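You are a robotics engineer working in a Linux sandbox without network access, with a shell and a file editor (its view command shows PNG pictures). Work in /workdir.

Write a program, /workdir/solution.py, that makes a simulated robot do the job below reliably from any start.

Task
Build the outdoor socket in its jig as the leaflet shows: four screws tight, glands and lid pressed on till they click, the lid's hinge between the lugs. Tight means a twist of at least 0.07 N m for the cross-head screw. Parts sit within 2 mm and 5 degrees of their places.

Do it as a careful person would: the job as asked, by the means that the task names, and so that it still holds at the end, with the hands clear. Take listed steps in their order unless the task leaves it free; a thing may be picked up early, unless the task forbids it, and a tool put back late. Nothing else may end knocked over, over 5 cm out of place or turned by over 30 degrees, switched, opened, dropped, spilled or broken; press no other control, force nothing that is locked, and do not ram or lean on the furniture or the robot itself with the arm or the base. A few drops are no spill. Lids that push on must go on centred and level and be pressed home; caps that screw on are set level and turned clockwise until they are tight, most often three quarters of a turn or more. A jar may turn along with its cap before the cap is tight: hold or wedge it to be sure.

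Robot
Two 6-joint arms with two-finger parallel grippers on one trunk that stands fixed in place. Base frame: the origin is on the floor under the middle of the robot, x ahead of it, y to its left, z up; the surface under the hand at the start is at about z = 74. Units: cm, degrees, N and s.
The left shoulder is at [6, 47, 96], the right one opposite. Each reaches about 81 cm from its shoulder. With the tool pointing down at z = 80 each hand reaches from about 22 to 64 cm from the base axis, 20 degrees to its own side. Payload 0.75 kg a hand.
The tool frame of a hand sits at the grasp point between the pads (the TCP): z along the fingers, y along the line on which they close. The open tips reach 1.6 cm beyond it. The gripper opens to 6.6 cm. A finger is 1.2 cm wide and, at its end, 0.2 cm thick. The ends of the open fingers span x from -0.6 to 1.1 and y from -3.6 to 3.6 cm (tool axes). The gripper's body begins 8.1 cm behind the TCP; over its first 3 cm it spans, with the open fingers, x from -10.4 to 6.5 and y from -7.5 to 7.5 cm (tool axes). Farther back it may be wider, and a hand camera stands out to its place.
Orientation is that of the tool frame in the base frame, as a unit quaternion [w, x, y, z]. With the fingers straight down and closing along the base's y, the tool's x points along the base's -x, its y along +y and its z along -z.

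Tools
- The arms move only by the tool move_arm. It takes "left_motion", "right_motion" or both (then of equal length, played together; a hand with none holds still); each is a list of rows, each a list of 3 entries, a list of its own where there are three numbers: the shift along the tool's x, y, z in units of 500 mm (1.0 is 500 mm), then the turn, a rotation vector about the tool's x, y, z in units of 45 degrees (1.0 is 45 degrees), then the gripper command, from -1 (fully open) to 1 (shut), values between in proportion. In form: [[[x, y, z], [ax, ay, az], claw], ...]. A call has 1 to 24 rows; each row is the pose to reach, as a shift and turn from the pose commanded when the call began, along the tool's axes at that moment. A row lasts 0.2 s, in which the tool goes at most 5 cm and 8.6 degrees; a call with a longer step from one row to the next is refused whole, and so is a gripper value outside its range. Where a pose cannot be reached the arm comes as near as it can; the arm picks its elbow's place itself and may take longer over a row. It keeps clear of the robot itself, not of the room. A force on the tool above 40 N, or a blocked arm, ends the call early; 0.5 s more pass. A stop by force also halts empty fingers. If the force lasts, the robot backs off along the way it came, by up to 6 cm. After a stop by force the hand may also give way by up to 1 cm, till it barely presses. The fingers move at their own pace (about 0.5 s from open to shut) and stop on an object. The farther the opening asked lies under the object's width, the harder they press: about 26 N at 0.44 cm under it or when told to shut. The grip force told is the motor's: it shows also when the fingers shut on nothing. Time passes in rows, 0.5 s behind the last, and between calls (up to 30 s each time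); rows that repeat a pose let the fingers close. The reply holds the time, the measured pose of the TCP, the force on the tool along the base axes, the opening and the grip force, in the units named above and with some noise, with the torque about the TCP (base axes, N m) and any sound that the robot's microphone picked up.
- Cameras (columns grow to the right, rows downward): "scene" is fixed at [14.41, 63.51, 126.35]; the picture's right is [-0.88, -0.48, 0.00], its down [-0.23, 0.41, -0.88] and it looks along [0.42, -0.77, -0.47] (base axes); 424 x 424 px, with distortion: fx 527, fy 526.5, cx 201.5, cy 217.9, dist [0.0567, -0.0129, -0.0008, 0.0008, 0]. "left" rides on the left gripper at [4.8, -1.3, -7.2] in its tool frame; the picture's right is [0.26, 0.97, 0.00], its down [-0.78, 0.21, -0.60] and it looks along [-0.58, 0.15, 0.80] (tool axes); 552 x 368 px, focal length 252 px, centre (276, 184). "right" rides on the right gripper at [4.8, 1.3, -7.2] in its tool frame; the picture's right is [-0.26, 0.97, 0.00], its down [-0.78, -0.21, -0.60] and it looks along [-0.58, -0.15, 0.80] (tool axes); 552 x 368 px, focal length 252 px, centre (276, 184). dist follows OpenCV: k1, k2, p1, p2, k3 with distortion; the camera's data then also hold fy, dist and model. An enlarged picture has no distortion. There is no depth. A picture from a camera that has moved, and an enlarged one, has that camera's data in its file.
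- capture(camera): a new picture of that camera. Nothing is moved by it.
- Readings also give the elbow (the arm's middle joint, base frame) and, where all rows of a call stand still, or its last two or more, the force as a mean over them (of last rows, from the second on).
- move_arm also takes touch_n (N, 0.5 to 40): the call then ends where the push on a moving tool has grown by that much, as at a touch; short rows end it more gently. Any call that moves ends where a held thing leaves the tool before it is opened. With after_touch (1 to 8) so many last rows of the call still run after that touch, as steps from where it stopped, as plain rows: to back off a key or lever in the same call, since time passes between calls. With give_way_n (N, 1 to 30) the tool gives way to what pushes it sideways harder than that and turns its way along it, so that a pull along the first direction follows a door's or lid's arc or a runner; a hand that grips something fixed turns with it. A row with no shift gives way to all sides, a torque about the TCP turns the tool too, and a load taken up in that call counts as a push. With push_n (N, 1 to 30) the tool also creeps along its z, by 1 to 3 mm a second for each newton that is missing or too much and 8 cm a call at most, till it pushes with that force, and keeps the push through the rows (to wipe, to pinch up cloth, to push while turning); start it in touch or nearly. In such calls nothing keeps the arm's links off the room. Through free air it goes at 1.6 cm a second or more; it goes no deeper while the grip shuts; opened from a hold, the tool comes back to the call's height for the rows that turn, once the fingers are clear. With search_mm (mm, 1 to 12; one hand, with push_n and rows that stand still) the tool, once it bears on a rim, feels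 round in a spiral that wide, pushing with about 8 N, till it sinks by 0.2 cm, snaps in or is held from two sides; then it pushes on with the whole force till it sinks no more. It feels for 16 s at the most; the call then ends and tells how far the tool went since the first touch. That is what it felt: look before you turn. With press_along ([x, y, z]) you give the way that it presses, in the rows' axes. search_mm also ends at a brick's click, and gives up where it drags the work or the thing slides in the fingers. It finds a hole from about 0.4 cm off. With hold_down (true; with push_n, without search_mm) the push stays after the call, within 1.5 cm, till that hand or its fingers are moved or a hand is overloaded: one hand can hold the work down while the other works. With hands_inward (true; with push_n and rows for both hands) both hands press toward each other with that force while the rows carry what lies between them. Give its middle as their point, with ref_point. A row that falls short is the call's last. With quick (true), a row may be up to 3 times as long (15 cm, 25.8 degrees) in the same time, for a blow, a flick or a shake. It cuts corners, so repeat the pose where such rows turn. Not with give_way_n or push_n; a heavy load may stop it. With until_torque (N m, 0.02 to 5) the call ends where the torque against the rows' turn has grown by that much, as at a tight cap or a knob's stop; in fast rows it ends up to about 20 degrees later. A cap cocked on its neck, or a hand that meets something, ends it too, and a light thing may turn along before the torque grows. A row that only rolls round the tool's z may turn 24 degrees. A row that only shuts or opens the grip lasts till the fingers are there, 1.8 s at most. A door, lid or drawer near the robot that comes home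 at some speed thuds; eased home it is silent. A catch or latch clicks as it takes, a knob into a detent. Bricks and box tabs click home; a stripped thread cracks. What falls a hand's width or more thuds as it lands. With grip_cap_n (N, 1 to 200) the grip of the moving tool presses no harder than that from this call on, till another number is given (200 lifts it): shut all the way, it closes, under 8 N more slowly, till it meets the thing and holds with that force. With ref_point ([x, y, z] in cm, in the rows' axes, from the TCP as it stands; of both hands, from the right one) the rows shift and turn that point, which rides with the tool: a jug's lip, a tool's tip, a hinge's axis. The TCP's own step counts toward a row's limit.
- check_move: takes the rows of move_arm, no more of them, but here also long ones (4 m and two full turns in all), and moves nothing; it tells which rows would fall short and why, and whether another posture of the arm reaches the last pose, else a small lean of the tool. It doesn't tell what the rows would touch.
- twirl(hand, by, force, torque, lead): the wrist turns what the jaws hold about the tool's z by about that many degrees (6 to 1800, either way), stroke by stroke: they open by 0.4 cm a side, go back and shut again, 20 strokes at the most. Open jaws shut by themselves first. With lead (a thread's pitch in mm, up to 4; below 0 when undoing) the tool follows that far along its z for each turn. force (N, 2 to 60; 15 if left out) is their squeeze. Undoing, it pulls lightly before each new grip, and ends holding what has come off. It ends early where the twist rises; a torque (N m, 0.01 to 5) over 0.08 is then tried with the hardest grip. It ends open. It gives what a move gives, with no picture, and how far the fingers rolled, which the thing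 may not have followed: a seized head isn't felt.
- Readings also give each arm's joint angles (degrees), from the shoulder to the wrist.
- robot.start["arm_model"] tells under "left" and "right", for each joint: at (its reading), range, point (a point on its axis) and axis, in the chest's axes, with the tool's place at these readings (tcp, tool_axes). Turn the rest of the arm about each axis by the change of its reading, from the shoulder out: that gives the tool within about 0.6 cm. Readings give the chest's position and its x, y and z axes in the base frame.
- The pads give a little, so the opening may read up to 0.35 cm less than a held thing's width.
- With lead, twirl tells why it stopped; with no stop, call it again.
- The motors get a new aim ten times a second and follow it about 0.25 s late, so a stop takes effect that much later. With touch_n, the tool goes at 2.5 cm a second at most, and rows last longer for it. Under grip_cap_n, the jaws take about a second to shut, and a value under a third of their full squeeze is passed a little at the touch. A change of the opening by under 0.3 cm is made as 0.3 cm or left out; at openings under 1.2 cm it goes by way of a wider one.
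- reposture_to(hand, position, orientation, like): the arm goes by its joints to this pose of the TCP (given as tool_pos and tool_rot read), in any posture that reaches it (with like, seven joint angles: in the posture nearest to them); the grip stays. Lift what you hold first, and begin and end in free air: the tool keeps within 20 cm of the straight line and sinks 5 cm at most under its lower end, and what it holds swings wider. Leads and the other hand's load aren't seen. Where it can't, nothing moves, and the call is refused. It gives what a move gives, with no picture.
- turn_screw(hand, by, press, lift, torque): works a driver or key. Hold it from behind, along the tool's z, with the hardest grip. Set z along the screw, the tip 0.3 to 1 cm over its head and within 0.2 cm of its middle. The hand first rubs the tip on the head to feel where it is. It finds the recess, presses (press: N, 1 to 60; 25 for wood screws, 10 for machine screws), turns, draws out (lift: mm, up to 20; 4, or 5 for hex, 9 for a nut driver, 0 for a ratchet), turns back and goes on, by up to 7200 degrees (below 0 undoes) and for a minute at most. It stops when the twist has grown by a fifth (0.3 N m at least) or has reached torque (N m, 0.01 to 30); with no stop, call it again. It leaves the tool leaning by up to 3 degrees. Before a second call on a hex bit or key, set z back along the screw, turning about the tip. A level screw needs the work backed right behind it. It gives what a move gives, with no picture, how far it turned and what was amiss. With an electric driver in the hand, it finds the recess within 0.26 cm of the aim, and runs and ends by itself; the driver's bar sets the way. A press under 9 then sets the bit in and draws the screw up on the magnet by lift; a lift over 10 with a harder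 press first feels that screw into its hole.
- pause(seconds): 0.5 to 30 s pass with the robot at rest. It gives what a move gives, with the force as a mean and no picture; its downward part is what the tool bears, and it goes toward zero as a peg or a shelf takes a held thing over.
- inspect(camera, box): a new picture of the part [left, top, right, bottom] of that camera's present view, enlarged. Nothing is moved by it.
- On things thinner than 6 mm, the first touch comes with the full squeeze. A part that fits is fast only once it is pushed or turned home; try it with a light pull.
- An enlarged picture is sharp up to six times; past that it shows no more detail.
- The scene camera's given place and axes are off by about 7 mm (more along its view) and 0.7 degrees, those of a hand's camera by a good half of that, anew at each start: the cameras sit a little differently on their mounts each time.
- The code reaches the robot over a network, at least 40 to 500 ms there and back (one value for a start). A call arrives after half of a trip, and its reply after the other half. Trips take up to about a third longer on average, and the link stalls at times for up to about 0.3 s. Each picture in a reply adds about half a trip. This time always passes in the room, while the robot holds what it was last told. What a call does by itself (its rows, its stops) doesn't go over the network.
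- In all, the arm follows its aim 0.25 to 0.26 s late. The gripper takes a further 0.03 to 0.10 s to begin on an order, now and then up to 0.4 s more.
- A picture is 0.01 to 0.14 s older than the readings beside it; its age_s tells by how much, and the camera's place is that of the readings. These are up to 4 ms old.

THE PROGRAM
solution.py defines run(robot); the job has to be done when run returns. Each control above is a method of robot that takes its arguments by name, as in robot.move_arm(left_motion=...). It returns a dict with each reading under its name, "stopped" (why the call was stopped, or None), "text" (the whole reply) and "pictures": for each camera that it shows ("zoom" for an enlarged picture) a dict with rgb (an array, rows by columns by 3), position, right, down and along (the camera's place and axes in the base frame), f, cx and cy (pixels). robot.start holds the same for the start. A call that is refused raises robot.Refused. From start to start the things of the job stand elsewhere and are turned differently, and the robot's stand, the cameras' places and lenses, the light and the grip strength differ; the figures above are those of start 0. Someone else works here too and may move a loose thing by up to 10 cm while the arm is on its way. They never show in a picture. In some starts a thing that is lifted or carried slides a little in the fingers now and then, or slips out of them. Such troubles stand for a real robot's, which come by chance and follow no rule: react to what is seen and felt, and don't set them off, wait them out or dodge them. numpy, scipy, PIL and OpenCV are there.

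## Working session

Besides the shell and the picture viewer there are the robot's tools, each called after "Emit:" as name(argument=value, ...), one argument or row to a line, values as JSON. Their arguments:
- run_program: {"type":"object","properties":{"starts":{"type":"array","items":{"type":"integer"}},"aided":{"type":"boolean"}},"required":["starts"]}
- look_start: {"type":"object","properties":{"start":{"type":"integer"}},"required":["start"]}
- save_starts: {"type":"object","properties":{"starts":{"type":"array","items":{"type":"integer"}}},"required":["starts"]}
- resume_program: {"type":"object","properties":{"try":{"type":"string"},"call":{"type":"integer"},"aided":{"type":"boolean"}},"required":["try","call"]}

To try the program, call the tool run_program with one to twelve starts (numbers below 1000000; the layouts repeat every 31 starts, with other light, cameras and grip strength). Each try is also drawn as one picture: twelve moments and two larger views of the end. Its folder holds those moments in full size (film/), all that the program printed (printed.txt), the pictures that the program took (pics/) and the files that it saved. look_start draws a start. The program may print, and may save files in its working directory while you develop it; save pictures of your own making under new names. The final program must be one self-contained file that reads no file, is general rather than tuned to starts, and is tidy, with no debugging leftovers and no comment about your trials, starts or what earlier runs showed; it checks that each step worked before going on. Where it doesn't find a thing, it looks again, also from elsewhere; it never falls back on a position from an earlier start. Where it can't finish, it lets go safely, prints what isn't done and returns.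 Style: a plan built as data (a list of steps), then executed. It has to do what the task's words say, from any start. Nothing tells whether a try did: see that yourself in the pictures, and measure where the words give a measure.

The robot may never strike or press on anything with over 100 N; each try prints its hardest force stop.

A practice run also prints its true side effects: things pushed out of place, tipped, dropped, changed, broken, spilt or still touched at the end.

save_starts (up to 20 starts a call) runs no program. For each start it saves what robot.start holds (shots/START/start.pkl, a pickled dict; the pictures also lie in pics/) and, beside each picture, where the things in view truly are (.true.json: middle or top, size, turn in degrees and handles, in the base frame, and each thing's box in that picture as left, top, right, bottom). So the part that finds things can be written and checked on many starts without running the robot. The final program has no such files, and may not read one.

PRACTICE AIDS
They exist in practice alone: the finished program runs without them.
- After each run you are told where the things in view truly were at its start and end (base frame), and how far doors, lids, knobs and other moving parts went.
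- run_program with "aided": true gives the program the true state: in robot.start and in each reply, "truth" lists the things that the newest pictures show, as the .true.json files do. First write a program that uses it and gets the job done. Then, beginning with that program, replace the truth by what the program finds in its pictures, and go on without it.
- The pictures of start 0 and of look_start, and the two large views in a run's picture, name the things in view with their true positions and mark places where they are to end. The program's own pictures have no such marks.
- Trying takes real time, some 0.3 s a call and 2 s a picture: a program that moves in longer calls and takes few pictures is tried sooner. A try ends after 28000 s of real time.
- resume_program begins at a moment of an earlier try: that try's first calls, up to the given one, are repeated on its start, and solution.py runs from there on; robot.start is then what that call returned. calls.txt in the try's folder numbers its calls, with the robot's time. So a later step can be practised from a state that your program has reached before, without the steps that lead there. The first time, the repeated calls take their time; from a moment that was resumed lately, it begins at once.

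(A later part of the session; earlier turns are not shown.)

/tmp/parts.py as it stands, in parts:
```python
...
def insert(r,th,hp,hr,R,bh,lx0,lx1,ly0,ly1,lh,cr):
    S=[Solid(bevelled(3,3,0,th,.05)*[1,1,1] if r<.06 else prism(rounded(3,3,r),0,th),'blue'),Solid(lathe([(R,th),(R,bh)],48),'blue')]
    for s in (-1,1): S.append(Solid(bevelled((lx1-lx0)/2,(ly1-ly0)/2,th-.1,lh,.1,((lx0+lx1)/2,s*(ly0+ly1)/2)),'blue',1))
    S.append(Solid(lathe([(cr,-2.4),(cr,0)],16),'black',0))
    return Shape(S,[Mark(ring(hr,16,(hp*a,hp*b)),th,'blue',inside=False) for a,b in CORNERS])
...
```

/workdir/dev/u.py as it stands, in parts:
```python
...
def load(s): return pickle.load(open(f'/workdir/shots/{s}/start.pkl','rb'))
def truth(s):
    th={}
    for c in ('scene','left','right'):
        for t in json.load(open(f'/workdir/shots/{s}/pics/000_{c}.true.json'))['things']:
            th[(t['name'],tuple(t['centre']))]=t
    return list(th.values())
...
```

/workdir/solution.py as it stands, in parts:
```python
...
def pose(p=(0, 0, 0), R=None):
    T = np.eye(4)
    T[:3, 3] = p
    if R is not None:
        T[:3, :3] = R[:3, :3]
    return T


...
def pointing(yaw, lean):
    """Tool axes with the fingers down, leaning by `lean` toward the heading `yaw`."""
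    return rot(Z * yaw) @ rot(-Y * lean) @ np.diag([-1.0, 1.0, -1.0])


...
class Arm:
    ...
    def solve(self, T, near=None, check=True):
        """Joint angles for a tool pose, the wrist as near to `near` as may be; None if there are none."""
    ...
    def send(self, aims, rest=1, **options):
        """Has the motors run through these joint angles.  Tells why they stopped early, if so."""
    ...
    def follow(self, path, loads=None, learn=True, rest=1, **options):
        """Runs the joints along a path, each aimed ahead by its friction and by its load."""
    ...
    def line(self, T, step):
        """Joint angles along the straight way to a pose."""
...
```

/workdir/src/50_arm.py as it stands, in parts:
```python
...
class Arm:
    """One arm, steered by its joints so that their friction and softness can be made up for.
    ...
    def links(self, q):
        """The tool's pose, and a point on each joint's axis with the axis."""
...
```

View /workdir/start0/pics/000_scene.png

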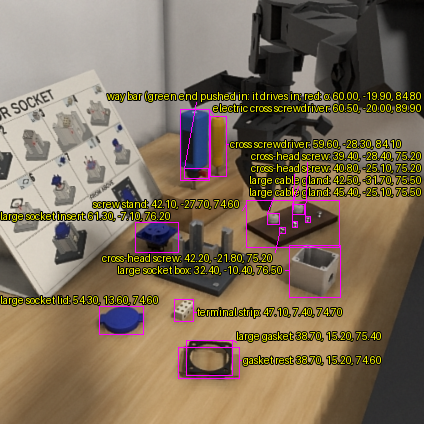

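```bash
cd /workdir; cat dev/u.py dev/base0.py; ls runs/009_start0 runs/009_start0/film runs/007_start15/pics | head -120; cat runs/009_start0/printed.txt
```

```text
import numpy as np, cv2, pickle, json
def load(s): return pickle.load(open(f'/workdir/shots/{s}/start.pkl','rb'))
def truth(s):
    th={}
    for c in ('scene','left','right'):
        for t in json.load(open(f'/workdir/shots/{s}/pics/000_{c}.true.json'))['things']:
            th[(t['name'],tuple(t['centre']))]=t
    return list(th.values())
def proj(p,X):
    X=np.asarray(X,float); d=X-np.asarray(p['position'])
    z=d@np.asarray(p['along']); x=d@np.asarray(p['right'])/z; y=d@np.asarray(p['down'])/z
    if 'dist' in p:
        k1,k2,p1,p2,k3=p['dist']; r2=x*x+y*y; g=1+k1*r2+k2*r2*r2+k3*r2**3
        x,y=x*g+2*p1*x*y+p2*(r2+2*x*x), y*g+p1*(r2+2*y*y)+2*p2*x*y
    return np.stack([p['f']*x+p['cx'],p.get('fy',p['f'])*y+p['cy']],-1)
def ortho(p,z,x0,x1,y0,y1,ppc):
    xs=np.arange(x1,x0,-1/ppc); ys=np.arange(y1,y0,-1/ppc)
    Y,X=np.meshgrid(ys,xs)
    uv=proj(p,np.stack([X,Y,np.full_like(X,z)],-1)).astype(np.float32)
    return cv2.remap(p['rgb'],uv[...,0],uv[...,1],cv2.INTER_CUBIC)
def save(n,rgb): cv2.imwrite(n,rgb[...,::-1])
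def mont(ims,n):
    h=max(i.shape[0] for i in ims); w=max(i.shape[1] for i in ims)
    ims=[np.pad(i,((0,h-i.shape[0]),(0,w-i.shape[1]),(0,0))) for i in ims]
    while len(ims)%n: ims.append(np.zeros_like(ims[0]))
    return np.vstack([np.hstack(ims[r:r+n]) for r in range(0,len(ims),n)])
import numpy as np, cv2, pickle, time
from scipy.spatial.transform import Rotation as Rot, Slerp
def rv(v): return Rot.from_rotvec(np.radians(v)).as_matrix()
def lg(R): return np.degrees(Rot.from_matrix(R).as_rotvec())
def T_(R,p):
    T=np.eye(4); T[:3,:3]=R; T[:3,3]=p; return T
DOWN=np.diag([-1.,1,-1])
def ori(yaw,lean=0,roll=0):
    "yaw about base z, then lean (fingers swing toward tool -x = forward at yaw 0)"
    return rv([0,0,yaw])@rv([0,-lean,0])@rv([roll,0,0])@DOWN
class Kin:
    def __init__(s,start,h):
        m=start['arm_model'][h]; I=[0,1,3,4,5,6]
        s.I=I; s.at=np.array(m['at'])[I]; s.rng=np.array(m['range'])[I]
        c=np.array(start['chest position']); A=np.array(start['chest axes']).T
        s.pt=np.array(m['point'])[I]@A.T+c; s.ax=np.array(m['axis'])[I]@A.T
        s.ax/=np.linalg.norm(s.ax,axis=1)[:,None]
        s.T0=T_(Rot.from_matrix(A@np.array(m['tool_axes']).T).as_matrix(),A@np.array(m['tcp'])+c)
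    def fk(s,q,jac=False):
        T=np.eye(4); ax=[];pt=[]
        for i in range(6):
            ax.append(T[:3,:3]@s.ax[i]); pt.append(T[:3,:3]@s.pt[i]+T[:3,3])
            R=cv2.Rodrigues(s.ax[i]*np.radians(q[i]-s.at[i]))[0]
            T=T@T_(R,s.pt[i]-R@s.pt[i])
        T=T@s.T0
        if not jac: return T
        ax=np.array(ax);pt=np.array(pt)
        return T,np.vstack([np.cross(ax,T[:3,3]-pt).T,ax.T]),pt
    def ik(s,T,q):
        q=np.array(q,float)
        for _ in range(60):
            C,J,_p=s.fk(q,True)
            e=np.r_[T[:3,3]-C[:3,3],10*cv2.Rodrigues(T[:3,:3]@C[:3,:3].T)[0].ravel()]
            if np.linalg.norm(e)<1e-3: break
            J[3:]*=10
            d=np.degrees(np.linalg.solve(J.T@J+0.3*np.eye(6),J.T@e))
            q=np.clip(q+d*min(1,15/np.abs(d).max()),s.rng[:,0],s.rng[:,1]); q[2]=max(q[2],12)
        return q,np.linalg.norm(e)
class Hand:
    def __init__(s,robot,h):
        s.robot=robot; s.h=h; s.take(robot.start); s.cmd=s.T.copy(); s.claw=1-2*min(s.w,6.6)/6.6
        s.kin=Kin(pickle.load(open('/workdir/shots/0/start.pkl','rb')) if 'arm_model' not in robot.start else robot.start,h)
    def take(s,r):
        h=s.h; s.r=r
        if h+'_tool_pos' not in r: return r
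        q=r[h+'_tool_rot']; s.T=T_(Rot.from_quat([q[1],q[2],q[3],q[0]]).as_matrix(),r[h+'_tool_pos'])
        s.q=np.array(r[h+'_joint angles'])[[0,1,3,4,5,6]]; s.w=r[h+'_grip_width']; s.F=np.array(r[h+'_wrist_force'])
        return r
    def rows(s,rows,**k):
        r=s.take(s.robot.move_arm(**{s.h+'_motion':rows},**k))
        d=rows[-1]; s.claw=d[2]
        s.cmd=s.cmd@T_(rv(np.array(d[1])*45),np.array(d[0])*50)
        if r['stopped']: s.cmd=s.T.copy()
        return r
    def go(s,T,claw=None,step=3.,rest=1,**k):
        claw=s.claw if claw is None else claw
        while True:
            D=np.linalg.inv(s.cmd)@T; p=D[:3,3]; a=lg(D[:3,:3])
            n=int(max(1,np.ceil(np.linalg.norm(p)/step),np.ceil(np.linalg.norm(a)/8)))
            m=min(n,24-rest)
            rows=[[(p*i/n/50).tolist(),(a*i/n/45).tolist(),claw] for i in range(1,m+1)]
            r=s.rows(rows+rows[-1:]*rest,**k)
            if m==n or r['stopped']: return r
    def show(s,t=''):
        E=np.linalg.inv(s.cmd)@s.T
        print(t,s.h,'p',s.T[:3,3].round(2),'err',(s.T[:3,3]-s.cmd[:3,3]).round(2),lg(s.T[:3,:3]@s.cmd[:3,:3].T).round(1),'F',s.F,'w',s.w,'q',s.q,s.r['stopped'],s.r.get('clock'))
    def aim(s,X,dist,yaw,lean,px=(276,110)):
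        "pose that puts X at pixel px, dist from the camera"
        sg=1 if s.h=='right' else -1
        C=np.array([[-.26*sg,.97,0],[-.78,-.21*sg,-.6],[-.58,-.15*sg,.8]]).T
        d=C@np.array([(px[0]-276)/252,(px[1]-184)/252,1]); d/=np.linalg.norm(d)
        R=ori(yaw,lean)
        return T_(R,np.array(X)-R@(np.array([4.8,1.3*sg,-7.2])+d*dist))
    def zoom(s,X,size):
        p=s.robot.capture(camera=s.h)['pictures'][s.h]
        d=np.array(X)-p['position']; z=d@p['along']; u=p['cx']+p['f']*(d@p['right'])/z; v=p['cy']+p['f']*(d@p['down'])/z
        hh=size/z*p['f']/2; ww=hh*1.5
        u=np.clip(u,ww,552-ww); v=np.clip(v,hh,368-hh)
        return s.robot.inspect(camera=s.h,box=[int(u-ww),int(v-hh),int(u+ww),int(v+hh)])
np.set_printoptions(suppress=True,linewidth=200)
runs/007_start15/pics:
000_left.json
000_left.png
000_right.json
000_right.png
000_scene.json
000_scene.png
005_zoom.json
005_zoom.png
007_zoom.json
007_zoom.png
009_zoom.json
009_zoom.png
012_zoom.json
012_zoom.png
014_zoom.json
014_zoom.png
017_zoom.json
017_zoom.png
019_zoom.json
019_zoom.png
021_zoom.json
021_zoom.png
024_zoom.json
024_zoom.png
026_zoom.json
026_zoom.png
029_zoom.json
029_zoom.png
031_zoom.json
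031_zoom.png
033_zoom.json
033_zoom.png
037_zoom.json
037_zoom.png
041_zoom.json
041_zoom.png
043_zoom.json
043_zoom.png
045_zoom.json
045_zoom.png
048_zoom.json
048_zoom.png
050_zoom.json
050_zoom.png
056_zoom.json
056_zoom.png
058_zoom.json
058_zoom.png
061_zoom.json
061_zoom.png

runs/009_start0:
calls.txt
film
film.png
log.pkl
pics
printed.txt
solution.py

runs/009_start0/film:
00_0s.png
01_12s.png
02_29s.png
03_39s.png
04_50s.png
05_69s.png
06_81s.png
07_97s.png
08_109s.png
09_121s.png
10_142s.png
11_153s.png
[ 38.9  -77.78  74.24  -0.05  94.75  38.79] [38.9, 0.9, 0.0, 85.6, 0.0, 94.7, 38.8] [-55.03 -47.46  49.27  -0.06  89.5  -54.69] [55.0, 31.4, 0.0, 60.4, 0.1, 89.5, 54.7]
big [ 51.06 -41.05  58.05 -25.68  57.73  61.66] 0.42848752959611186 [ 0.26  0.46 -0.16 -0.11  0.27 -0.05] [51.1, 37.7, 0.0, 69.4, -25.7, 57.6, 61.7]
[0.17 0.45 0.79 0.25 0.22 0.1 ] [0.36 0.93 0.51 0.07 0.2  0.33] [ 0.11  0.52 -0.39 -0.26  0.41 -0.08]
[0.53 0.14 0.16 0.08 0.33 0.07] [0.38 0.81 0.38 0.19 0.3  0.24] [ 0.18  0.78 -0.4  -0.21  0.67  0.12]
[0.1  0.31 0.35 0.19 0.31 0.16] [0.32 0.74 0.2  0.07 0.07 0.14] [ 0.05  0.9  -0.38 -0.17  0.56  0.21]
[0.35 0.16 0.26 0.1  0.32 0.19] [0.39 0.78 0.26 0.17 0.07 0.19] [ 0.06  0.57 -0.26 -0.05  0.43  0.17]
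[0.26 0.2  0.25 0.14 0.25 0.18] [0.34 0.82 0.36 0.16 0.22 0.43] [ 0.12  0.61 -0.63  0.    0.34 -0.17]
[0.5  0.09 0.26 0.23 0.09 0.04] [0.41 0.68 0.33 0.16 0.07 0.47] [-0.01  0.86 -0.59 -0.05  0.42 -0.12]
[0.12 0.07 0.22 0.06 0.12 0.12] [0.33 0.81 0.54 0.31 0.31 0.42] [ 0.02  0.96 -0.72 -0.05  0.44  0.11]
[0.06 0.21 0.08 0.13 0.12 0.19] [0.33 0.75 0.37 0.07 0.07 0.44] [ 0.05  0.77 -0.36 -0.01  0.62  0.09]
[0.22 0.08 0.12 0.16 0.05 0.17] [0.4  0.83 0.27 0.07 0.19 0.17] [-0.04  0.87 -0.66  0.27  0.54 -0.27]
big [  55.75  -60.04  104.45 -123.03   41.73  -57.84] 0.3798090707769393 [ 0.17  0.17 -0.32  0.6   0.03 -0.24] [55.7, 18.7, 0.0, 115.7, -122.9, 41.7, -58.0]
[0.2  0.6  0.41 0.16 0.14 0.23] [0.39 0.54 0.42 0.34 0.07 0.32] [-0.09  0.37  0.01  0.07  0.11  0.02]
[0.19 0.11 0.06 0.04 0.1  0.02] [0.33 0.56 0.46 0.25 0.07 0.26] [-0.14  0.32 -0.11  0.03  0.01 -0.03]
[0.19 0.09 0.12 0.1  0.23 0.18] [0.44 0.56 0.34 0.07 0.14 0.1 ] [-0.22  0.25 -0.15 -0.04 -0.35 -0.45]
[0.22 0.23 0.13 0.33 0.28 0.25] [0.3  0.62 0.34 0.08 0.34 0.16] [-0.1   0.27 -0.16 -0.18  0.12 -0.02]
[0.43 0.07 0.17 0.07 0.04 0.2 ] [0.28 0.58 0.45 0.07 0.35 0.36] [-0.12  0.37 -0.1   0.09  0.12  0.25]
[0.13 0.31 0.2  0.14 0.14 0.11] [0.43 0.61 0.52 0.22 0.18 0.59] [-0.09  0.46 -0.21  0.22 -0.29 -0.55]
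[0.1  0.12 0.37 0.38 0.16 0.28] [0.35 0.61 0.52 0.09 0.07 0.44] [-0.16  0.35 -0.02  0.01 -0.14 -0.12]
[0.17 0.04 0.11 0.07 0.16 0.15] [0.36 0.65 0.41 0.1  0.09 0.16] [ 0.09  0.43 -0.16  0.27 -0.04 -0.15]
[0.13 0.15 0.26 0.29 0.01] [0.3  0.58 0.35 0.07 0.13 0.09] [-0.04  0.58 -0.23  0.04  0.22 -0.03]
[ 25.92 -34.72  78.1 ] [ 1.  -0.3  0.5]
2 [ 25.92 -34.46  80.74] [ 0.2  0.2 -0.8] [0.02, -0.03, 0.0] [ -1.32 -11.82  -4.18  -3.32  15.89   2.37] None
5 [ 25.6  -34.65  80.66] [-0.8  0.8 -1.1] [0.0, -0.05, 0.0] [ -1.42 -12.64  -4.71  -3.29  16.54   2.34] None
8 [ 25.18 -34.94  80.49] [-0.2  0.5 -0.2] [0.0, -0.01, 0.03] [ -1.47 -13.36  -4.95  -3.91  16.83   3.18] None
12 [ 24.11 -35.52  79.92] [-0.2  0.6  1.5] [-0.04, 0.06, -0.01] [ -1.38 -13.87  -4.57  -3.87  16.7    3.07] None
16 [ 23.12 -36.13  79.46] [-0.1  1.4  0.4] [0.03, -0.01, 0.01] [ -1.65 -14.39  -4.56  -3.23  17.32   1.79] None
20 [ 22.39 -36.58  79.22] [ 1.3 -0.4  0.8] [0.04, -0.01, 0.01] [ -1.81 -15.32  -4.57  -3.09  17.4    1.68] None
25 [ 22.36 -36.59  79.21] [ 0.7  0.3 -0.7] [-0.02, -0.01, 0.04] [ -1.78 -16.51  -5.3   -3.09  16.18   1.7 ] None
30 [ 22.35 -36.6   79.2 ] [0.1 0.8 1.9] [0.01, -0.03, 0.02] [ -1.8  -17.68  -6.06  -3.07  14.97   1.66] None
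[ 27.84 -32.8   89.73]
```

```bash
cd /workdir; export OMP_NUM_THREADS=1 OPENBLAS_NUM_THREADS=1; cat > /tmp/a.py <<'E'
import sys; sys.path.insert(0,'/workdir/dev')
from lib import *
class Rb: pass
for s in (0,28):
    rb=Rb(); rb.start=load(s); A=Arm(rb,'right')
    D=pickle.load(open(f'/workdir/runs/009_start{s}/log.pkl','rb'))
    D=[d for d in D if d[0]=='free']
    E=[];Tq=[]
    for tag,q,aim,F,M in D:
        T,pts,ax=A.links(q)
        tau=np.sum(ax*(np.cross(T[:3,3]-pts,F)+M*100),1)
        E.append(aim-q);Tq.append(tau)
    E=np.array(E);Tq=np.array(Tq)
    if s==0:
        for i in range(24): print(D[i][1][:3],(D[i][2]-D[i][1]),Tq[i].round(0),D[i][3])
    h=len(E)//2
    for sl in (slice(0,50),slice(56,None)):
      print([np.polyfit(E[sl,j],Tq[sl,j],1).round(0).tolist()+[round(np.corrcoef(E[sl,j],Tq[sl,j])[0,1],2)] for j in range(6)])
E
python3 /tmp/a.py; head -30 runs/009_start0/calls.txt
```

```text
[ 50.335 -41.678  57.173] [-0.368 -1.528  0.06  -0.158 -0.529  0.165] [33. 77. 41. 16. -2.  0.] [-0.3  0.5 -1.4]
[ 50.307 -42.26   58.609] [ 0.42  -1.218  0.477 -0.204 -0.279  0.405] [  38.  -46. -135.  -13.  -89.   -1.] [3.  3.7 0.4]
[ 50.721 -41.682  58.45 ] [ 0.384  0.387 -0.664 -0.089 -0.005  0.202] [  2.   5. 102.  17.  79.  -0.] [-3.2 -3.   0.4]
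[ 50.522 -41.699  57.024] [-0.4   -1.468  0.038 -0.063 -0.487  0.165] [-2. 35. 21. 10.  3.  3.] [ 0.   0.  -0.6]
[ 50.737 -41.852  58.012] [ 0.252 -1.565  0.894  0.307 -0.604 -0.125] [  45.  -15. -123.   -3.  -94.    0.] [ 3.1  4.  -0.2]
[ 50.677 -42.069  57.886] [-0.472 -1.446 -0.122  0.34  -0.292 -0.167] [ 38. 102.  55.  19.  -0.  -1.] [-0.3  0.6 -1.8]
[ 50.77  -41.314  58.647] [ 0.218  0.072  0.603  0.167 -0.459 -0.007] [-49. -21. -36. -11. -19.   1.] [1.4 0.1 0.2]
[ 50.644 -41.59   58.264] [-0.381 -1.507 -0.03  -0.012 -0.563  0.043] [  8. 100.  66.   9.  13.  -2.] [-0.3 -0.1 -1.7]
[ 50.673 -41.739  58.327] [ 0.28  -1.418  0.633  0.079 -0.463  0.174] [-17.  17. -75. -15. -61.  -0.] [ 3.   2.5 -0.6]
[ 50.847 -41.694  58.584] [ 0.169  0.204  0.073  0.325 -0.182 -0.437] [-36. -14.  45.  -4.  41.   1.] [-1.3 -2.1  0.4]
[ 50.825 -41.468  58.463] [-0.582  0.021 -0.137  0.396 -0.364 -0.303] [30.  9. 85. 20. 61.  2.] [-3.  -2.1  0.2]
[ 50.708 -41.663  58.207] [-0.554 -1.589  0.012  0.099 -0.887 -0.363] [ 9. 94. 50. 16.  4.  3.] [ 0.1  0.4 -1.6]
[ 50.693 -40.888  57.433] [ 0.241 -0.034 -0.018  0.069 -0.362 -0.188] [ -7.  69. 139.  26.  83.   7.] [-3.2 -3.1 -0.8]
[ 50.794 -41.064  57.231] [ 0.265 -1.468  0.153  0.208 -0.171  0.15 ] [ 39.  78.  13.  11. -19.  -0.] [ 0.6  1.6 -1.4]
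[ 50.48  -40.973  57.772] [-0.353 -0.004  0.553  0.049 -0.118 -0.219] [-28. -88. -65. -19. -13.  -0.] [0.8 0.1 1.5]
[ 50.717 -40.782  57.384] [ 0.285 -0.165  0.171 -0.014 -0.685 -0.122] [-38.  34. 111.  10.  77.   4.] [-2.5 -3.2 -0.2]
[ 50.757 -40.936  57.221] [ 0.265 -1.636  0.547  0.203 -0.454 -0.168] [ 16.  28. -54.  -2. -50.   2.] [ 2.1  2.5 -0.7]
[ 50.776 -41.055  57.382] [-0.092 -0.789  0.581  0.244 -0.49  -0.262] [ 40. -25. -45.   2. -27.   2.] [0.4 1.4 0.3]
[ 51.344 -44.243  62.523] [ 0.395 -1.55   0.909 -0.002 -0.527  0.279] [   2.  -25. -131.  -20.  -88.   -2.] [3.6 3.5 0. ]
[ 51.574 -44.246  63.222] [ 0.294  0.012  0.539  0.2   -0.286 -0.111] [-22. -77. -73. -18. -21.   2.] [1.1 0.6 1.3]
[ 51.571 -44.141  63.115] [-0.441  0.077 -0.135  0.438 -0.325 -0.499] [16. 17. 89. 16. 58.  1.] [-2.7 -2.2  0. ]
[ 51.34  -44.106  62.778] [-0.387 -0.793 -0.062 -0.258 -0.742  0.2  ] [31. 38. 42. 12. 14. -1.] [-1.  -0.2 -0.6]
[ 51.577 -44.373  62.937] [ 0.325 -1.348  0.526  0.103 -0.305  0.014] [  3.  -9. -78. -10. -51.  -3.] [2.3 2.3 0. ]
[ 51.535 -44.288  62.79 ] [-0.449  0.209 -0.001 -0.039 -0.36  -0.364] [-6.  5. 62. 12. 51.  2.] [-1.7 -1.7  0.3]
[[-13.0, 9.0, np.float64(-0.16)], [-18.0, 6.0, np.float64(-0.32)], [-157.0, 59.0, np.float64(-0.84)], [17.0, 4.0, np.float64(0.25)], [25.0, 14.0, np.float64(0.09)], [-2.0, 0.0, np.float64(-0.29)]]
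[[-55.0, -1.0, np.float64(-0.55)], [-84.0, -12.0, np.float64(-0.86)], [-68.0, 23.0, np.float64(-0.79)], [8.0, 6.0, np.float64(0.21)], [-20.0, -7.0, np.float64(-0.21)], [-2.0, 1.0, np.float64(-0.27)]]
[[-53.0, -4.0, np.float64(-0.48)], [9.0, 19.0, np.float64(0.18)], [-167.0, 17.0, np.float64(-0.78)], [-28.0, 2.0, np.float64(-0.4)], [-40.0, 6.0, np.float64(-0.16)], [-4.0, -0.0, np.float64(-0.26)]]
[[-50.0, -1.0, np.float64(-0.35)], [-86.0, 5.0, np.float64(-0.88)], [-69.0, 4.0, np.float64(-0.72)], [4.0, 3.0, np.float64(0.11)], [-1.0, -3.0, np.float64(-0.0)], [-2.0, 1.0, np.float64(-0.2)]]
1 2.0 s move_arm
2 4.4 s move_arm
3 6.0 s move_arm
4 7.1 s move_arm
5 8.1 s move_arm
6 9.5 s move_arm
7 10.5 s move_arm
8 11.6 s move_arm
9 13.0 s move_arm
10 14.4 s move_arm
11 15.4 s move_arm
12 16.4 s move_arm
13 17.5 s move_arm
14 18.5 s move_arm
15 19.5 s move_arm
16 20.5 s move_arm
17 21.6 s move_arm
18 22.6 s move_arm
19 23.6 s move_arm
20 24.6 s move_arm
21 26.5 s move_arm
22 27.5 s move_arm
23 28.5 s move_arm
24 29.6 s move_arm
25 30.6 s move_arm
26 31.6 s move_arm
27 33.2 s move_arm
28 34.2 s move_arm
29 35.3 s move_arm
30 36.3 s move_arm
```

```bash
cd /workdir; cat > dev/e1.py <<'E'
np.set_printoptions(suppress=True,linewidth=200,precision=3)
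def run(robot):
    L=Arm(robot,'left'); R=Arm(robot,'right'); D=[]
    def rec(tag): D.append((tag,R.q.copy(),R.aim.copy(),R.force.copy(),np.array(R.reply['right_moment']),R.reply['clock']))
    L.follow([L.solve(pose((30,28,104),pointing(-30,0)))])
    base=pose((48,-7,92),pointing(0,28))
    q=R.solve(base); R.send([q-3,q],rest=2); rec('a')
    for k in range(25): q=q+.04; R.send([q]); rec('up')
    for k in range(6): robot.pause(seconds=3); R.send([q]); rec('wait')
    for k in range(50): q=q-.06; R.send([q]); rec('down')
    for k in range(6): R.send([q+3,q+1,q],rest=2); rec('fromabove')
    for k in range(6): R.send([q-3,q-1,q],rest=2); rec('frombelow')
    for k in range(6): R.send([q+a*(-1)**i for i,a in enumerate(np.linspace(2,0.1,10)) for _ in (0,1)]+[q],rest=2); rec('dither')
    T=pose((36,0,90),pointing(20,20)); R.follow([R.solve(T)],rest=2)
    R.claw=1; T=pose((36,0,79),pointing(20,20)); R.follow(R.line(T,2),rest=3,learn=False)
    for z in np.arange(78.5,69,-.5):
        s=R.send([R.solve(pose((36,0,z),pointing(20,20)))],rest=2); rec('press'); print(z,R.T[:3,3],R.force,R.reply['right_moment'],R.q-R.aim,s)
        if s: break
    R.send([R.solve(pose((36,0,85),pointing(20,20)))]); print(R.T[:3,3])
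    pickle.dump(D,open('log.pkl','wb'))
import pickle
E
cat src/[1-5]*.py dev/e1.py > solution.py; export OMP_NUM_THREADS=1; python3 - <<'E'
import sys; sys.path.insert(0,'/workdir/dev')
from u import *
for t in truth(0): print(t['name'],t['centre'],t.get('turn'),t.get('size'))
E
```

```text
large socket box [32.4, -10.4, 76.5] None [6.0, 6.0, 5.0]
terminal strip [47.1, 7.4, 74.7] None [3.4, 1.6, 1.4]
large gasket [38.7, 15.2, 75.4] None [6.0, 6.0, 0.2]
large socket insert [61.3, -7.1, 76.2] None [6.0, 6.2, 4.4]
large cable gland [45.4, -25.1, 75.5] None [2.4, 2.4, 2.3]
large cable gland [42.5, -31.7, 75.5] None [2.4, 2.4, 2.3]
cross-head screw [42.2, -21.8, 75.2] None [0.9, 0.9, 2.0]
cross-head screw [40.8, -25.1, 75.2] None [0.9, 0.9, 2.0]
cross-head screw [39.4, -28.4, 75.2] None [0.9, 0.9, 2.0]
cross-head screw [37.9, -31.7, 75.2] None [0.9, 0.9, 2.0]
large socket lid [54.3, 13.6, 74.6] None [5.3, 6.4, 1.2]
gasket rest [38.7, 15.2, 74.6] None [4.0, 8.0, 1.3]
electric cross screwdriver [60.5, -20.0, 89.9] None [4.2, 4.2, 13.4]
cross screwdriver [59.6, -28.3, 84.1] None [3.2, 2.8, 19.0]
screw stand [42.1, -27.7, 74.6] None [17.0, 9.0, 1.3]
way bar (green end pushed in: it drives in; red: o [60.0, -19.9, 84.8] None None
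```

Emit:
run_program(
  starts=[0],
)

```text
start 0: the program ran to its end; ended at 196 s after 127 calls; force stops 1, the hardest at 41 N; side effects: none; picture: runs/010_start0/film.png
truly, at the start (base frame, cm): large socket box middle [32.4, -10.4, 76.5], turned 174.0 degrees; terminal strip middle [47.1, 7.4, 74.7], turned 89.0 degrees; large gasket middle [38.7, 15.2, 75.4], turned -66.0 degrees; large socket insert middle [61.3, -7.1, 76.2], turned -1.0 degrees; large cable gland middle [45.4, -25.1, 75.5], turned 67.0 degrees; large cable gland middle [42.5, -31.7, 75.5], turned 67.0 degrees; cross-head screw middle [42.2, -21.8, 75.2], turned 67.0 degrees; cross-head screw middle [40.8, -25.1, 75.2], turned 67.0 degrees; cross-head screw middle [39.4, -28.4, 75.2], turned 67.0 degrees; cross-head screw middle [37.9, -31.7, 75.2], turned 67.0 degrees; large socket lid middle [54.3, 13.6, 74.6], turned -57.0 degrees; gasket rest middle [38.7, 15.2, 74.6], turned -66.0 degrees; electric cross screwdriver middle [60.5, -20.0, 89.9], turned -97.0 degrees; cross screwdriver middle [59.6, -28.3, 84.1], turned -97.0 degrees; screw stand middle [42.1, -27.7, 74.6], turned -113.0 degrees; way bar (green end pushed in: it drives in; red: o middle [60.0, -19.9, 84.8], slid to 0.5 (shut -0.5, open 0.5)
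truly, at the end (base frame, cm): large socket box middle [32.4, -10.4, 76.5], turned 174.0 degrees; terminal strip middle [47.1, 7.4, 74.7], turned 89.0 degrees; large gasket middle [38.7, 15.2, 75.4], turned -66.0 degrees; large socket insert middle [61.3, -7.1, 76.2], turned -1.0 degrees; large socket lid middle [54.3, 13.6, 74.6], turned -57.0 degrees; gasket rest middle [38.7, 15.2, 74.6], turned -66.0 degrees; screw stand middle [42.1, -27.7, 74.6], turned -113.0 degrees; electric cross screwdriver shaft middle [60.6, -20.0, 79.5], turned to -0.0 degrees (shut 0.0, open 360.0); electric cross screwdriver middle [60.5, -20.0, 89.9], turned -97.0 degrees; tool block middle [60.1, -24.2, 77.5], turned -97.0 degrees; spring clip middle [45.4, 47.8, 77.7], turned -90.0 degrees; cross screwdriver middle [59.6, -28.3, 84.1], turned -97.0 degrees; pillar thumb nut middle [45.4, 52.2, 76.7], turned 90.0 degrees; peg strip middle [45.4, 50.0, 75.1], turned -90.0 degrees; terminal cover middle [55.9, 39.5, 75.0], turned -90.0 degrees; outdoor socket leaflet middle [79.2, -4.0, 87.3], turned -84.0 degrees
truly, parts that move: way bar (green end pushed in: it drives in; red: o slides from -5 (shut) to 5 (open) mm: 5 at the start, 5 to 5 on the way, 5 at the end; electric cross screwdriver shaft turns from 0 (shut) to 360 (open) degrees: -0 at the start, -0 to -0 on the way, -0 at the end
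78.5 [36.36 -0.26 78.73] [-1.  -3.9  0.8] [0.08, 0.0, 0.01] [-0.337 -0.07  -0.403 -0.162  0.921 -0.075] None
78.0 [36.36 -0.22 78.19] [-1.4 -3.3  1.1] [-0.03, 0.02, 0.01] [-0.355  0.047 -0.579  0.032  1.008 -0.352] None
77.5 [36.35 -0.18 77.75] [-1.3 -1.8  0.9] [-0.05, 0.02, 0.01] [-0.291  0.003 -0.601 -0.101  1.039 -0.213] None
77.0 [36.36 -0.19 77.2 ] [-1.4 -2.9  0.6] [0.01, 0.01, 0.04] [-0.346  0.063 -0.643  0.081  1.04  -0.501] None
76.5 [36.35 -0.14 76.79] [-0.8 -1.7  1.2] [-0.07, 0.01, 0.0] [-0.269  0.004 -0.704 -0.057  1.141 -0.249] None
76.0 [36.35 -0.15 76.22] [-0.9 -2.7  0.9] [-0.06, 0.02, -0.02] [-0.308  0.086 -0.746  0.098  1.139 -0.386] None
75.5 [36.35 -0.19 75.7 ] [-1.5 -2.6  1.2] [0.0, 0.02, -0.01] [-0.329  0.045 -0.617  0.08   1.052 -0.373] None
75.0 [36.37 -0.18 75.59] [-5.4 -8.3  7.3] [-0.08, 0.1, 0.03] [-0.316 -0.345 -0.732  0.213  1.63  -0.598] None
74.5 [36.39 -0.17 75.59] [ -8.9 -12.6  14.9] [-0.13, 0.19, 0.06] [-0.27  -0.894 -0.741  0.212  2.222 -0.709] None
74.0 [36.4  -0.16 75.59] [-12.8 -19.6  23.5] [-0.23, 0.27, 0.1] [-0.208 -1.53  -0.533  0.076  2.548 -0.659] None
73.5 [36.24  0.2  75.61] [ 0.9  1.6 -0.9] [0.01, -0.02, 0.0] [0. 0. 0. 0. 0. 0.] stopped in row 3 (right hand): the force on the tool passed its limit at 41 N (the readings are from after the stop); the commanded pose is now the measured one
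[35.61 -0.38 83.74]
```

```bash
cd /workdir; export OMP_NUM_THREADS=1 OPENBLAS_NUM_THREADS=1; cat > /tmp/a.py <<'E'
import sys; sys.path.insert(0,'/workdir/dev')
from lib import *
class Rb: pass
rb=Rb(); rb.start=load(0); A=Arm(rb,'right')
D=pickle.load(open(f'/workdir/runs/010_start0/log.pkl','rb'))
q0=D[0][2]
np.set_printoptions(precision=2)
for tag,q,aim,F,M,t in D:
    T,pts,ax=A.links(q)
    tau=np.sum(ax*(np.cross(T[:3,3]-pts,F)+M*100),1)
    if tag=='press': print(tag,aim-q,tau.round(0))
    else: print(tag[:5],'%.2f'%(aim-q0)[0],q-q0,F)
E
python3 /tmp/a.py
```

```text
a 0.00 [-0.17  0.14 -1.   -0.25  0.48 -0.23] [1.2 0.2 0.2]
up 0.04 [-0.17  0.13 -0.91 -0.27  0.42 -0.2 ] [0.5 0.9 0.1]
up 0.08 [-0.15  0.1  -0.7  -0.3   0.47  0.1 ] [1.  0.5 1.5]
up 0.12 [-0.17  0.09 -0.48 -0.21  0.33  0.12] [0.5 1.5 1.5]
up 0.16 [-0.13  0.17 -0.55  0.16  0.43  0.12] [-0.2  0.6  0.6]
up 0.20 [-0.13  0.16 -0.46  0.15  0.35  0.03] [ 0.8 -0.2  2. ]
up 0.24 [-0.12  0.12 -0.36  0.14  0.29  0.07] [ 0.  -0.1  1.3]
up 0.28 [-0.09  0.18 -0.16  0.14  0.23  0.16] [0.8 0.5 1.2]
up 0.32 [-0.1   0.21 -0.17  0.53  0.56  0.05] [-1.2 -1.6 -0.1]
up 0.36 [-0.11  0.3  -0.14  0.55  0.6   0.05] [-0.5 -1.2  0.5]
up 0.40 [-0.    0.4  -0.14  0.44  0.65  0.21] [-0.1 -1.  -0.1]
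up 0.44 [0.08 0.33 0.01 0.52 0.41 0.33] [0.5 1.4 1.7]
up 0.48 [ 0.15  0.83 -0.16  0.49  1.23  0.42] [-1.7 -1.   0. ]
up 0.52 [ 0.14  0.78 -0.06  0.53  0.89  0.24] [-0.7 -0.7  0.1]
up 0.56 [ 0.24  0.81 -0.07  0.45  0.76  0.4 ] [0.4 0.  0.1]
up 0.60 [ 0.27  0.84 -0.06  0.49  0.88  0.39] [-1.4 -2.4 -0.5]
up 0.64 [ 0.24  0.85 -0.1   0.66  0.88  0.41] [-1.1 -0.4  0.9]
up 0.68 [0.36 0.83 0.06 0.54 0.68 0.77] [1.1 1.7 1.2]
up 0.72 [0.37 0.83 0.11 0.52 0.63 0.8 ] [0.7 0.5 1.5]
up 0.76 [0.36 0.96 0.01 0.66 1.05 0.65] [-0.4 -0.6  0.4]
up 0.80 [0.42 0.98 0.01 0.67 1.07 0.71] [ 0.9 -0.5  0.8]
up 0.84 [ 0.56  1.06 -0.06  0.59  1.19  0.74] [1.3 0.4 0. ]
up 0.88 [ 0.58  1.27 -0.06  0.9   1.63  0.82] [-1.7 -1.8  0.9]
up 0.92 [0.56 1.18 0.12 0.97 1.42 0.72] [-1.  -1.2  0.5]
up 0.96 [0.61 1.25 0.   0.89 1.6  0.88] [ 0.8 -0.8  0.7]
up 1.00 [ 0.6   1.31 -0.09  1.01  1.68  0.79] [-0.2 -0.7  0. ]
wait 1.00 [0.67 1.29 0.19 0.94 1.48 0.98] [ 0.3 -0.3 -0.1]
wait 1.00 [0.72 1.34 0.24 0.91 1.37 0.96] [0.8 0.3 0.9]
wait 1.00 [0.75 1.32 0.38 0.88 1.28 1.05] [-0.1  0.   0.7]
wait 1.00 [0.79 1.32 0.46 0.86 1.22 1.12] [ 0.7 -0.6  0.4]
wait 1.00 [0.79 1.4  0.36 0.91 1.39 1.07] [-0.2 -0.5  1.3]
wait 1.00 [0.83 1.4  0.43 0.89 1.34 1.13] [-0.2 -0.6 -0.2]
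down 0.94 [0.83 1.41 0.44 0.9  1.31 1.02] [-1.  -1.2 -0.4]
down 0.88 [0.84 1.47 0.25 0.9  1.7  1.05] [-2.4 -2.8 -0.8]
down 0.82 [0.81 1.45 0.18 0.96 1.24 0.95] [0.5 0.6 0.4]
down 0.76 [0.83 1.47 0.05 0.88 1.5  0.69] [-2.2 -2.2 -1.3]
down 0.70 [ 0.81  1.5  -0.01  0.89  1.53  0.66] [-0.2 -0.4 -0.1]
down 0.64 [ 0.82  1.45 -0.22  0.9   1.61  0.6 ] [-1.6 -2.5  0. ]
down 0.58 [ 0.8   1.47 -0.28  0.91  1.65  0.56] [-1.5 -2.7 -0.5]
down 0.52 [ 0.78  1.4  -0.11  0.53  0.92  0.62] [-0.1  0.3  0.5]
down 0.46 [ 0.77  1.38 -0.09  0.53  0.92  0.61] [-0.4 -2.  -1.2]
down 0.40 [ 0.75  1.39 -0.16  0.54  0.96  0.57] [-0.3 -1.  -0.1]
down 0.34 [ 0.7   1.51 -0.41  0.54  1.14  0.34] [-1.1 -0.5 -0.4]
down 0.28 [ 0.64  1.5  -0.48  0.29  0.9   0.3 ] [1.  1.9 0.5]
down 0.22 [ 0.59  1.5  -0.49  0.24  0.97  0.25] [-1.2 -0.1 -0.9]
down 0.16 [ 0.55  1.43 -0.42  0.31  0.86  0.21] [ 0.   0.  -0.5]
down 0.10 [ 0.45  1.4  -0.58  0.34  0.81 -0.06] [ 0.1  0.  -0.2]
down 0.04 [ 0.4   1.43 -0.68  0.2   0.9  -0.08] [ 0.3  0.8 -0.8]
down -0.02 [ 0.39  1.38 -0.75  0.1   0.92 -0.2 ] [-1.6 -1.7 -1.1]
down -0.08 [ 0.34  1.31 -0.66  0.01  0.34  0.04] [ 0.7  1.9 -0.2]
down -0.14 [ 0.26  1.33 -0.77 -0.02  0.52  0.03] [-1.5 -1.2 -0.7]
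down -0.20 [ 0.1   1.31 -0.81  0.03  0.51 -0.16] [-0.9 -0.3 -1.3]
down -0.26 [ 0.14  1.34 -1.03 -0.48  0.53 -0.08] [ 0.2  0.9 -0.5]
down -0.32 [ 0.1   1.28 -0.99 -0.4   0.43 -0.14] [-0.5 -0.6 -1.3]
down -0.38 [ 0.12  1.32 -1.28 -0.41  0.76 -0.23] [-0.5  0.5 -1.4]
down -0.44 [-0.05  1.19 -1.17 -0.37  0.06 -0.27] [ 1.3  1.6 -0.1]
down -0.50 [-0.06  1.21 -1.23 -0.47  0.26 -0.41] [ 0.6  0.2 -2.1]
down -0.56 [-0.2   1.22 -1.46 -0.45  0.49 -0.66] [-0.2 -0.8 -1.1]
down -0.62 [-0.21  1.21 -1.47 -0.45  0.25 -0.62] [ 0.4  1.5 -0.5]
down -0.68 [-0.33  1.24 -1.6  -0.44  0.35 -0.9 ] [-0.7 -0.3 -1.5]
down -0.74 [-0.44  1.14 -1.59 -0.37  0.15 -1.01] [-0.2  1.  -0.6]
down -0.80 [-0.46  1.13 -1.78 -0.32  0.33 -1.13] [-0.7  0.5 -1.8]
down -0.86 [-0.45  0.91 -1.88 -0.71 -0.08 -0.71] [1.  3.3 0.4]
down -0.92 [-0.52  0.83 -1.77 -0.65  0.03 -0.81] [-0.4 -0.3 -1.5]
down -0.98 [-0.65  0.74 -1.83 -0.72  0.1  -0.73] [-0.9 -0.5 -0.9]
down -1.04 [-0.71  0.75 -1.89 -0.74 -0.07 -0.87] [ 0.6  2.1 -1.2]
down -1.10 [-0.75  0.62 -1.85 -0.92 -0.15 -0.96] [ 0.4  1.1 -1.5]
down -1.16 [-0.76  0.76 -2.27 -0.97  0.07 -0.94] [ 0.3  0.9 -1.5]
down -1.22 [-0.94  0.67 -2.36 -0.79  0.04 -1.34] [ 0.6  1.1 -1.1]
down -1.28 [-0.96  0.48 -2.19 -1.12 -0.39 -1.13] [ 1.3  1.5 -1.3]
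down -1.34 [-0.97  0.54 -2.38 -1.02 -0.14 -1.39] [-1.1  0.  -1.6]
down -1.40 [-0.97  0.54 -2.8  -1.18 -0.08 -1.55] [ 1.6  2.5 -0.6]
down -1.46 [-1.1   0.49 -2.76 -1.1  -0.4  -1.75] [ 1.1  1.5 -2. ]
down -1.52 [-1.18  0.38 -2.72 -0.95 -0.31 -1.92] [ 0.6  1.  -0.9]
down -1.58 [-1.24  0.04 -2.62 -1.4  -0.98 -1.48] [ 2.5  3.5 -0.5]
down -1.64 [-1.25 -0.09 -2.74 -1.4  -0.88 -1.43] [ 3.7  3.3 -0.9]
down -1.70 [-1.3  -0.14 -2.7  -1.36 -0.69 -1.79] [ 0.7  1.6 -0.6]
down -1.76 [-1.49 -0.17 -2.77 -1.32 -0.62 -2.15] [-1.1 -0.7 -1.6]
down -1.82 [-1.5  -0.14 -2.89 -1.69 -0.66 -2.15] [ 0.8  1.3 -1.7]
down -1.88 [-1.52 -0.17 -2.91 -1.62 -0.7  -2.08] [-0.7 -0.2 -2. ]
down -1.94 [-1.55 -0.25 -2.89 -1.68 -0.97 -2.03] [ 1.6  2.2 -0.8]
down -2.00 [-1.63 -0.37 -3.   -1.78 -1.02 -2.1 ] [ 1.6  1.2 -1.3]
froma -2.00 [-1.78 -0.62 -2.15 -1.51 -1.03 -2.24] [ 0.3  0.9 -1.6]
froma -2.00 [-1.82 -0.31 -2.43 -1.7  -1.24 -1.9 ] [-0.2 -0.3 -0.8]
froma -2.00 [-1.84 -0.72 -1.98 -1.86 -1.28 -1.97] [ 0.9  0.5 -1.6]
froma -2.00 [-1.72 -0.7  -1.87 -1.87 -1.42 -1.78] [0.5 0.4 0. ]
froma -2.00 [-1.67 -0.37 -2.57 -1.83 -1.01 -2.04] [-0.9 -0.7 -1.3]
froma -2.00 [-1.98 -0.35 -2.58 -1.98 -1.29 -2.22] [ 1.   0.6 -0.4]
fromb -2.00 [-2.05 -1.24 -4.64 -1.93 -0.39 -2.32] [0.5 0.1 2.1]
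fromb -2.00 [-2.04 -1.76 -3.15 -1.97 -1.07 -2.16] [-0.2  1.3  1.5]
fromb -2.00 [-2.14 -1.42 -3.85 -2.03 -1.2  -2.41] [ 1.3 -0.6  0.5]
fromb -2.00 [-2.33 -1.61 -3.74 -1.88 -1.11 -2.45] [ 0.6 -0.3  0.1]
fromb -2.00 [-2.39 -2.32 -2.67 -1.98 -1.81 -2.47] [ 1.4 -0.4  1. ]
fromb -2.00 [-2.49 -2.14 -2.82 -1.87 -1.8  -2.49] [1.3 0.2 0.7]
dithe -2.00 [-2.05 -1.29 -3.06 -1.99 -1.07 -2.29] [1.  0.8 0.8]
dithe -2.00 [-2.15 -1.05 -2.78 -2.18 -1.25 -1.81] [0.8 0.7 0.5]
dithe -2.00 [-1.98 -1.11 -3.41 -1.7  -0.59 -1.99] [-1.1 -2.2 -0.8]
dithe -2.00 [-2.05 -1.21 -3.15 -1.94 -1.12 -2.18] [-0.9 -0.7 -0.9]
dithe -2.00 [-2.24 -1.57 -2.78 -1.71 -1.22 -2.31] [-0.2 -0.1 -0.2]
dithe -2.00 [-2.19 -0.8  -2.9  -1.84 -1.4  -2.15] [ 1.6  0.9 -0.3]
press [ 0.34  0.07  0.4   0.16 -0.92  0.07] [-71.  16. 104.  -4.  68.   2.]
press [ 0.36 -0.05  0.58 -0.03 -1.01  0.35] [-34.   6.  95.   0.  68.  -2.]
press [ 0.29 -0.    0.6   0.1  -1.04  0.21] [ 7. -5. 55.  5. 42. -2.]
press [ 0.35 -0.06  0.64 -0.08 -1.04  0.5 ] [-19.  27.  95.   3.  58.  -3.]
press [ 0.27 -0.    0.7   0.06 -1.14  0.25] [-14. -24.  38.  -3.  38.  -2.]
press [ 0.31 -0.09  0.75 -0.1  -1.14  0.39] [-42.  12.  80.  -2.  59.   0.]
press [ 0.33 -0.04  0.62 -0.08 -1.05  0.37] [-10.  -5.  74.   7.  53.   1.]
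press [ 0.32  0.34  0.73 -0.21 -1.63  0.6 ] [   4. -193.  153.   12.  165.   -4.]
press [ 0.27  0.89  0.74 -0.21 -2.22  0.71] [  40. -496.  135.   13.  242.   -8.]
press [ 0.21  1.53  0.53 -0.08 -2.55  0.66] [  14. -799.  183.    3.  371.  -14.]
press [0. 0. 0. 0. 0. 0.] [  6.  11. -41.  -3. -32.   0.]
```

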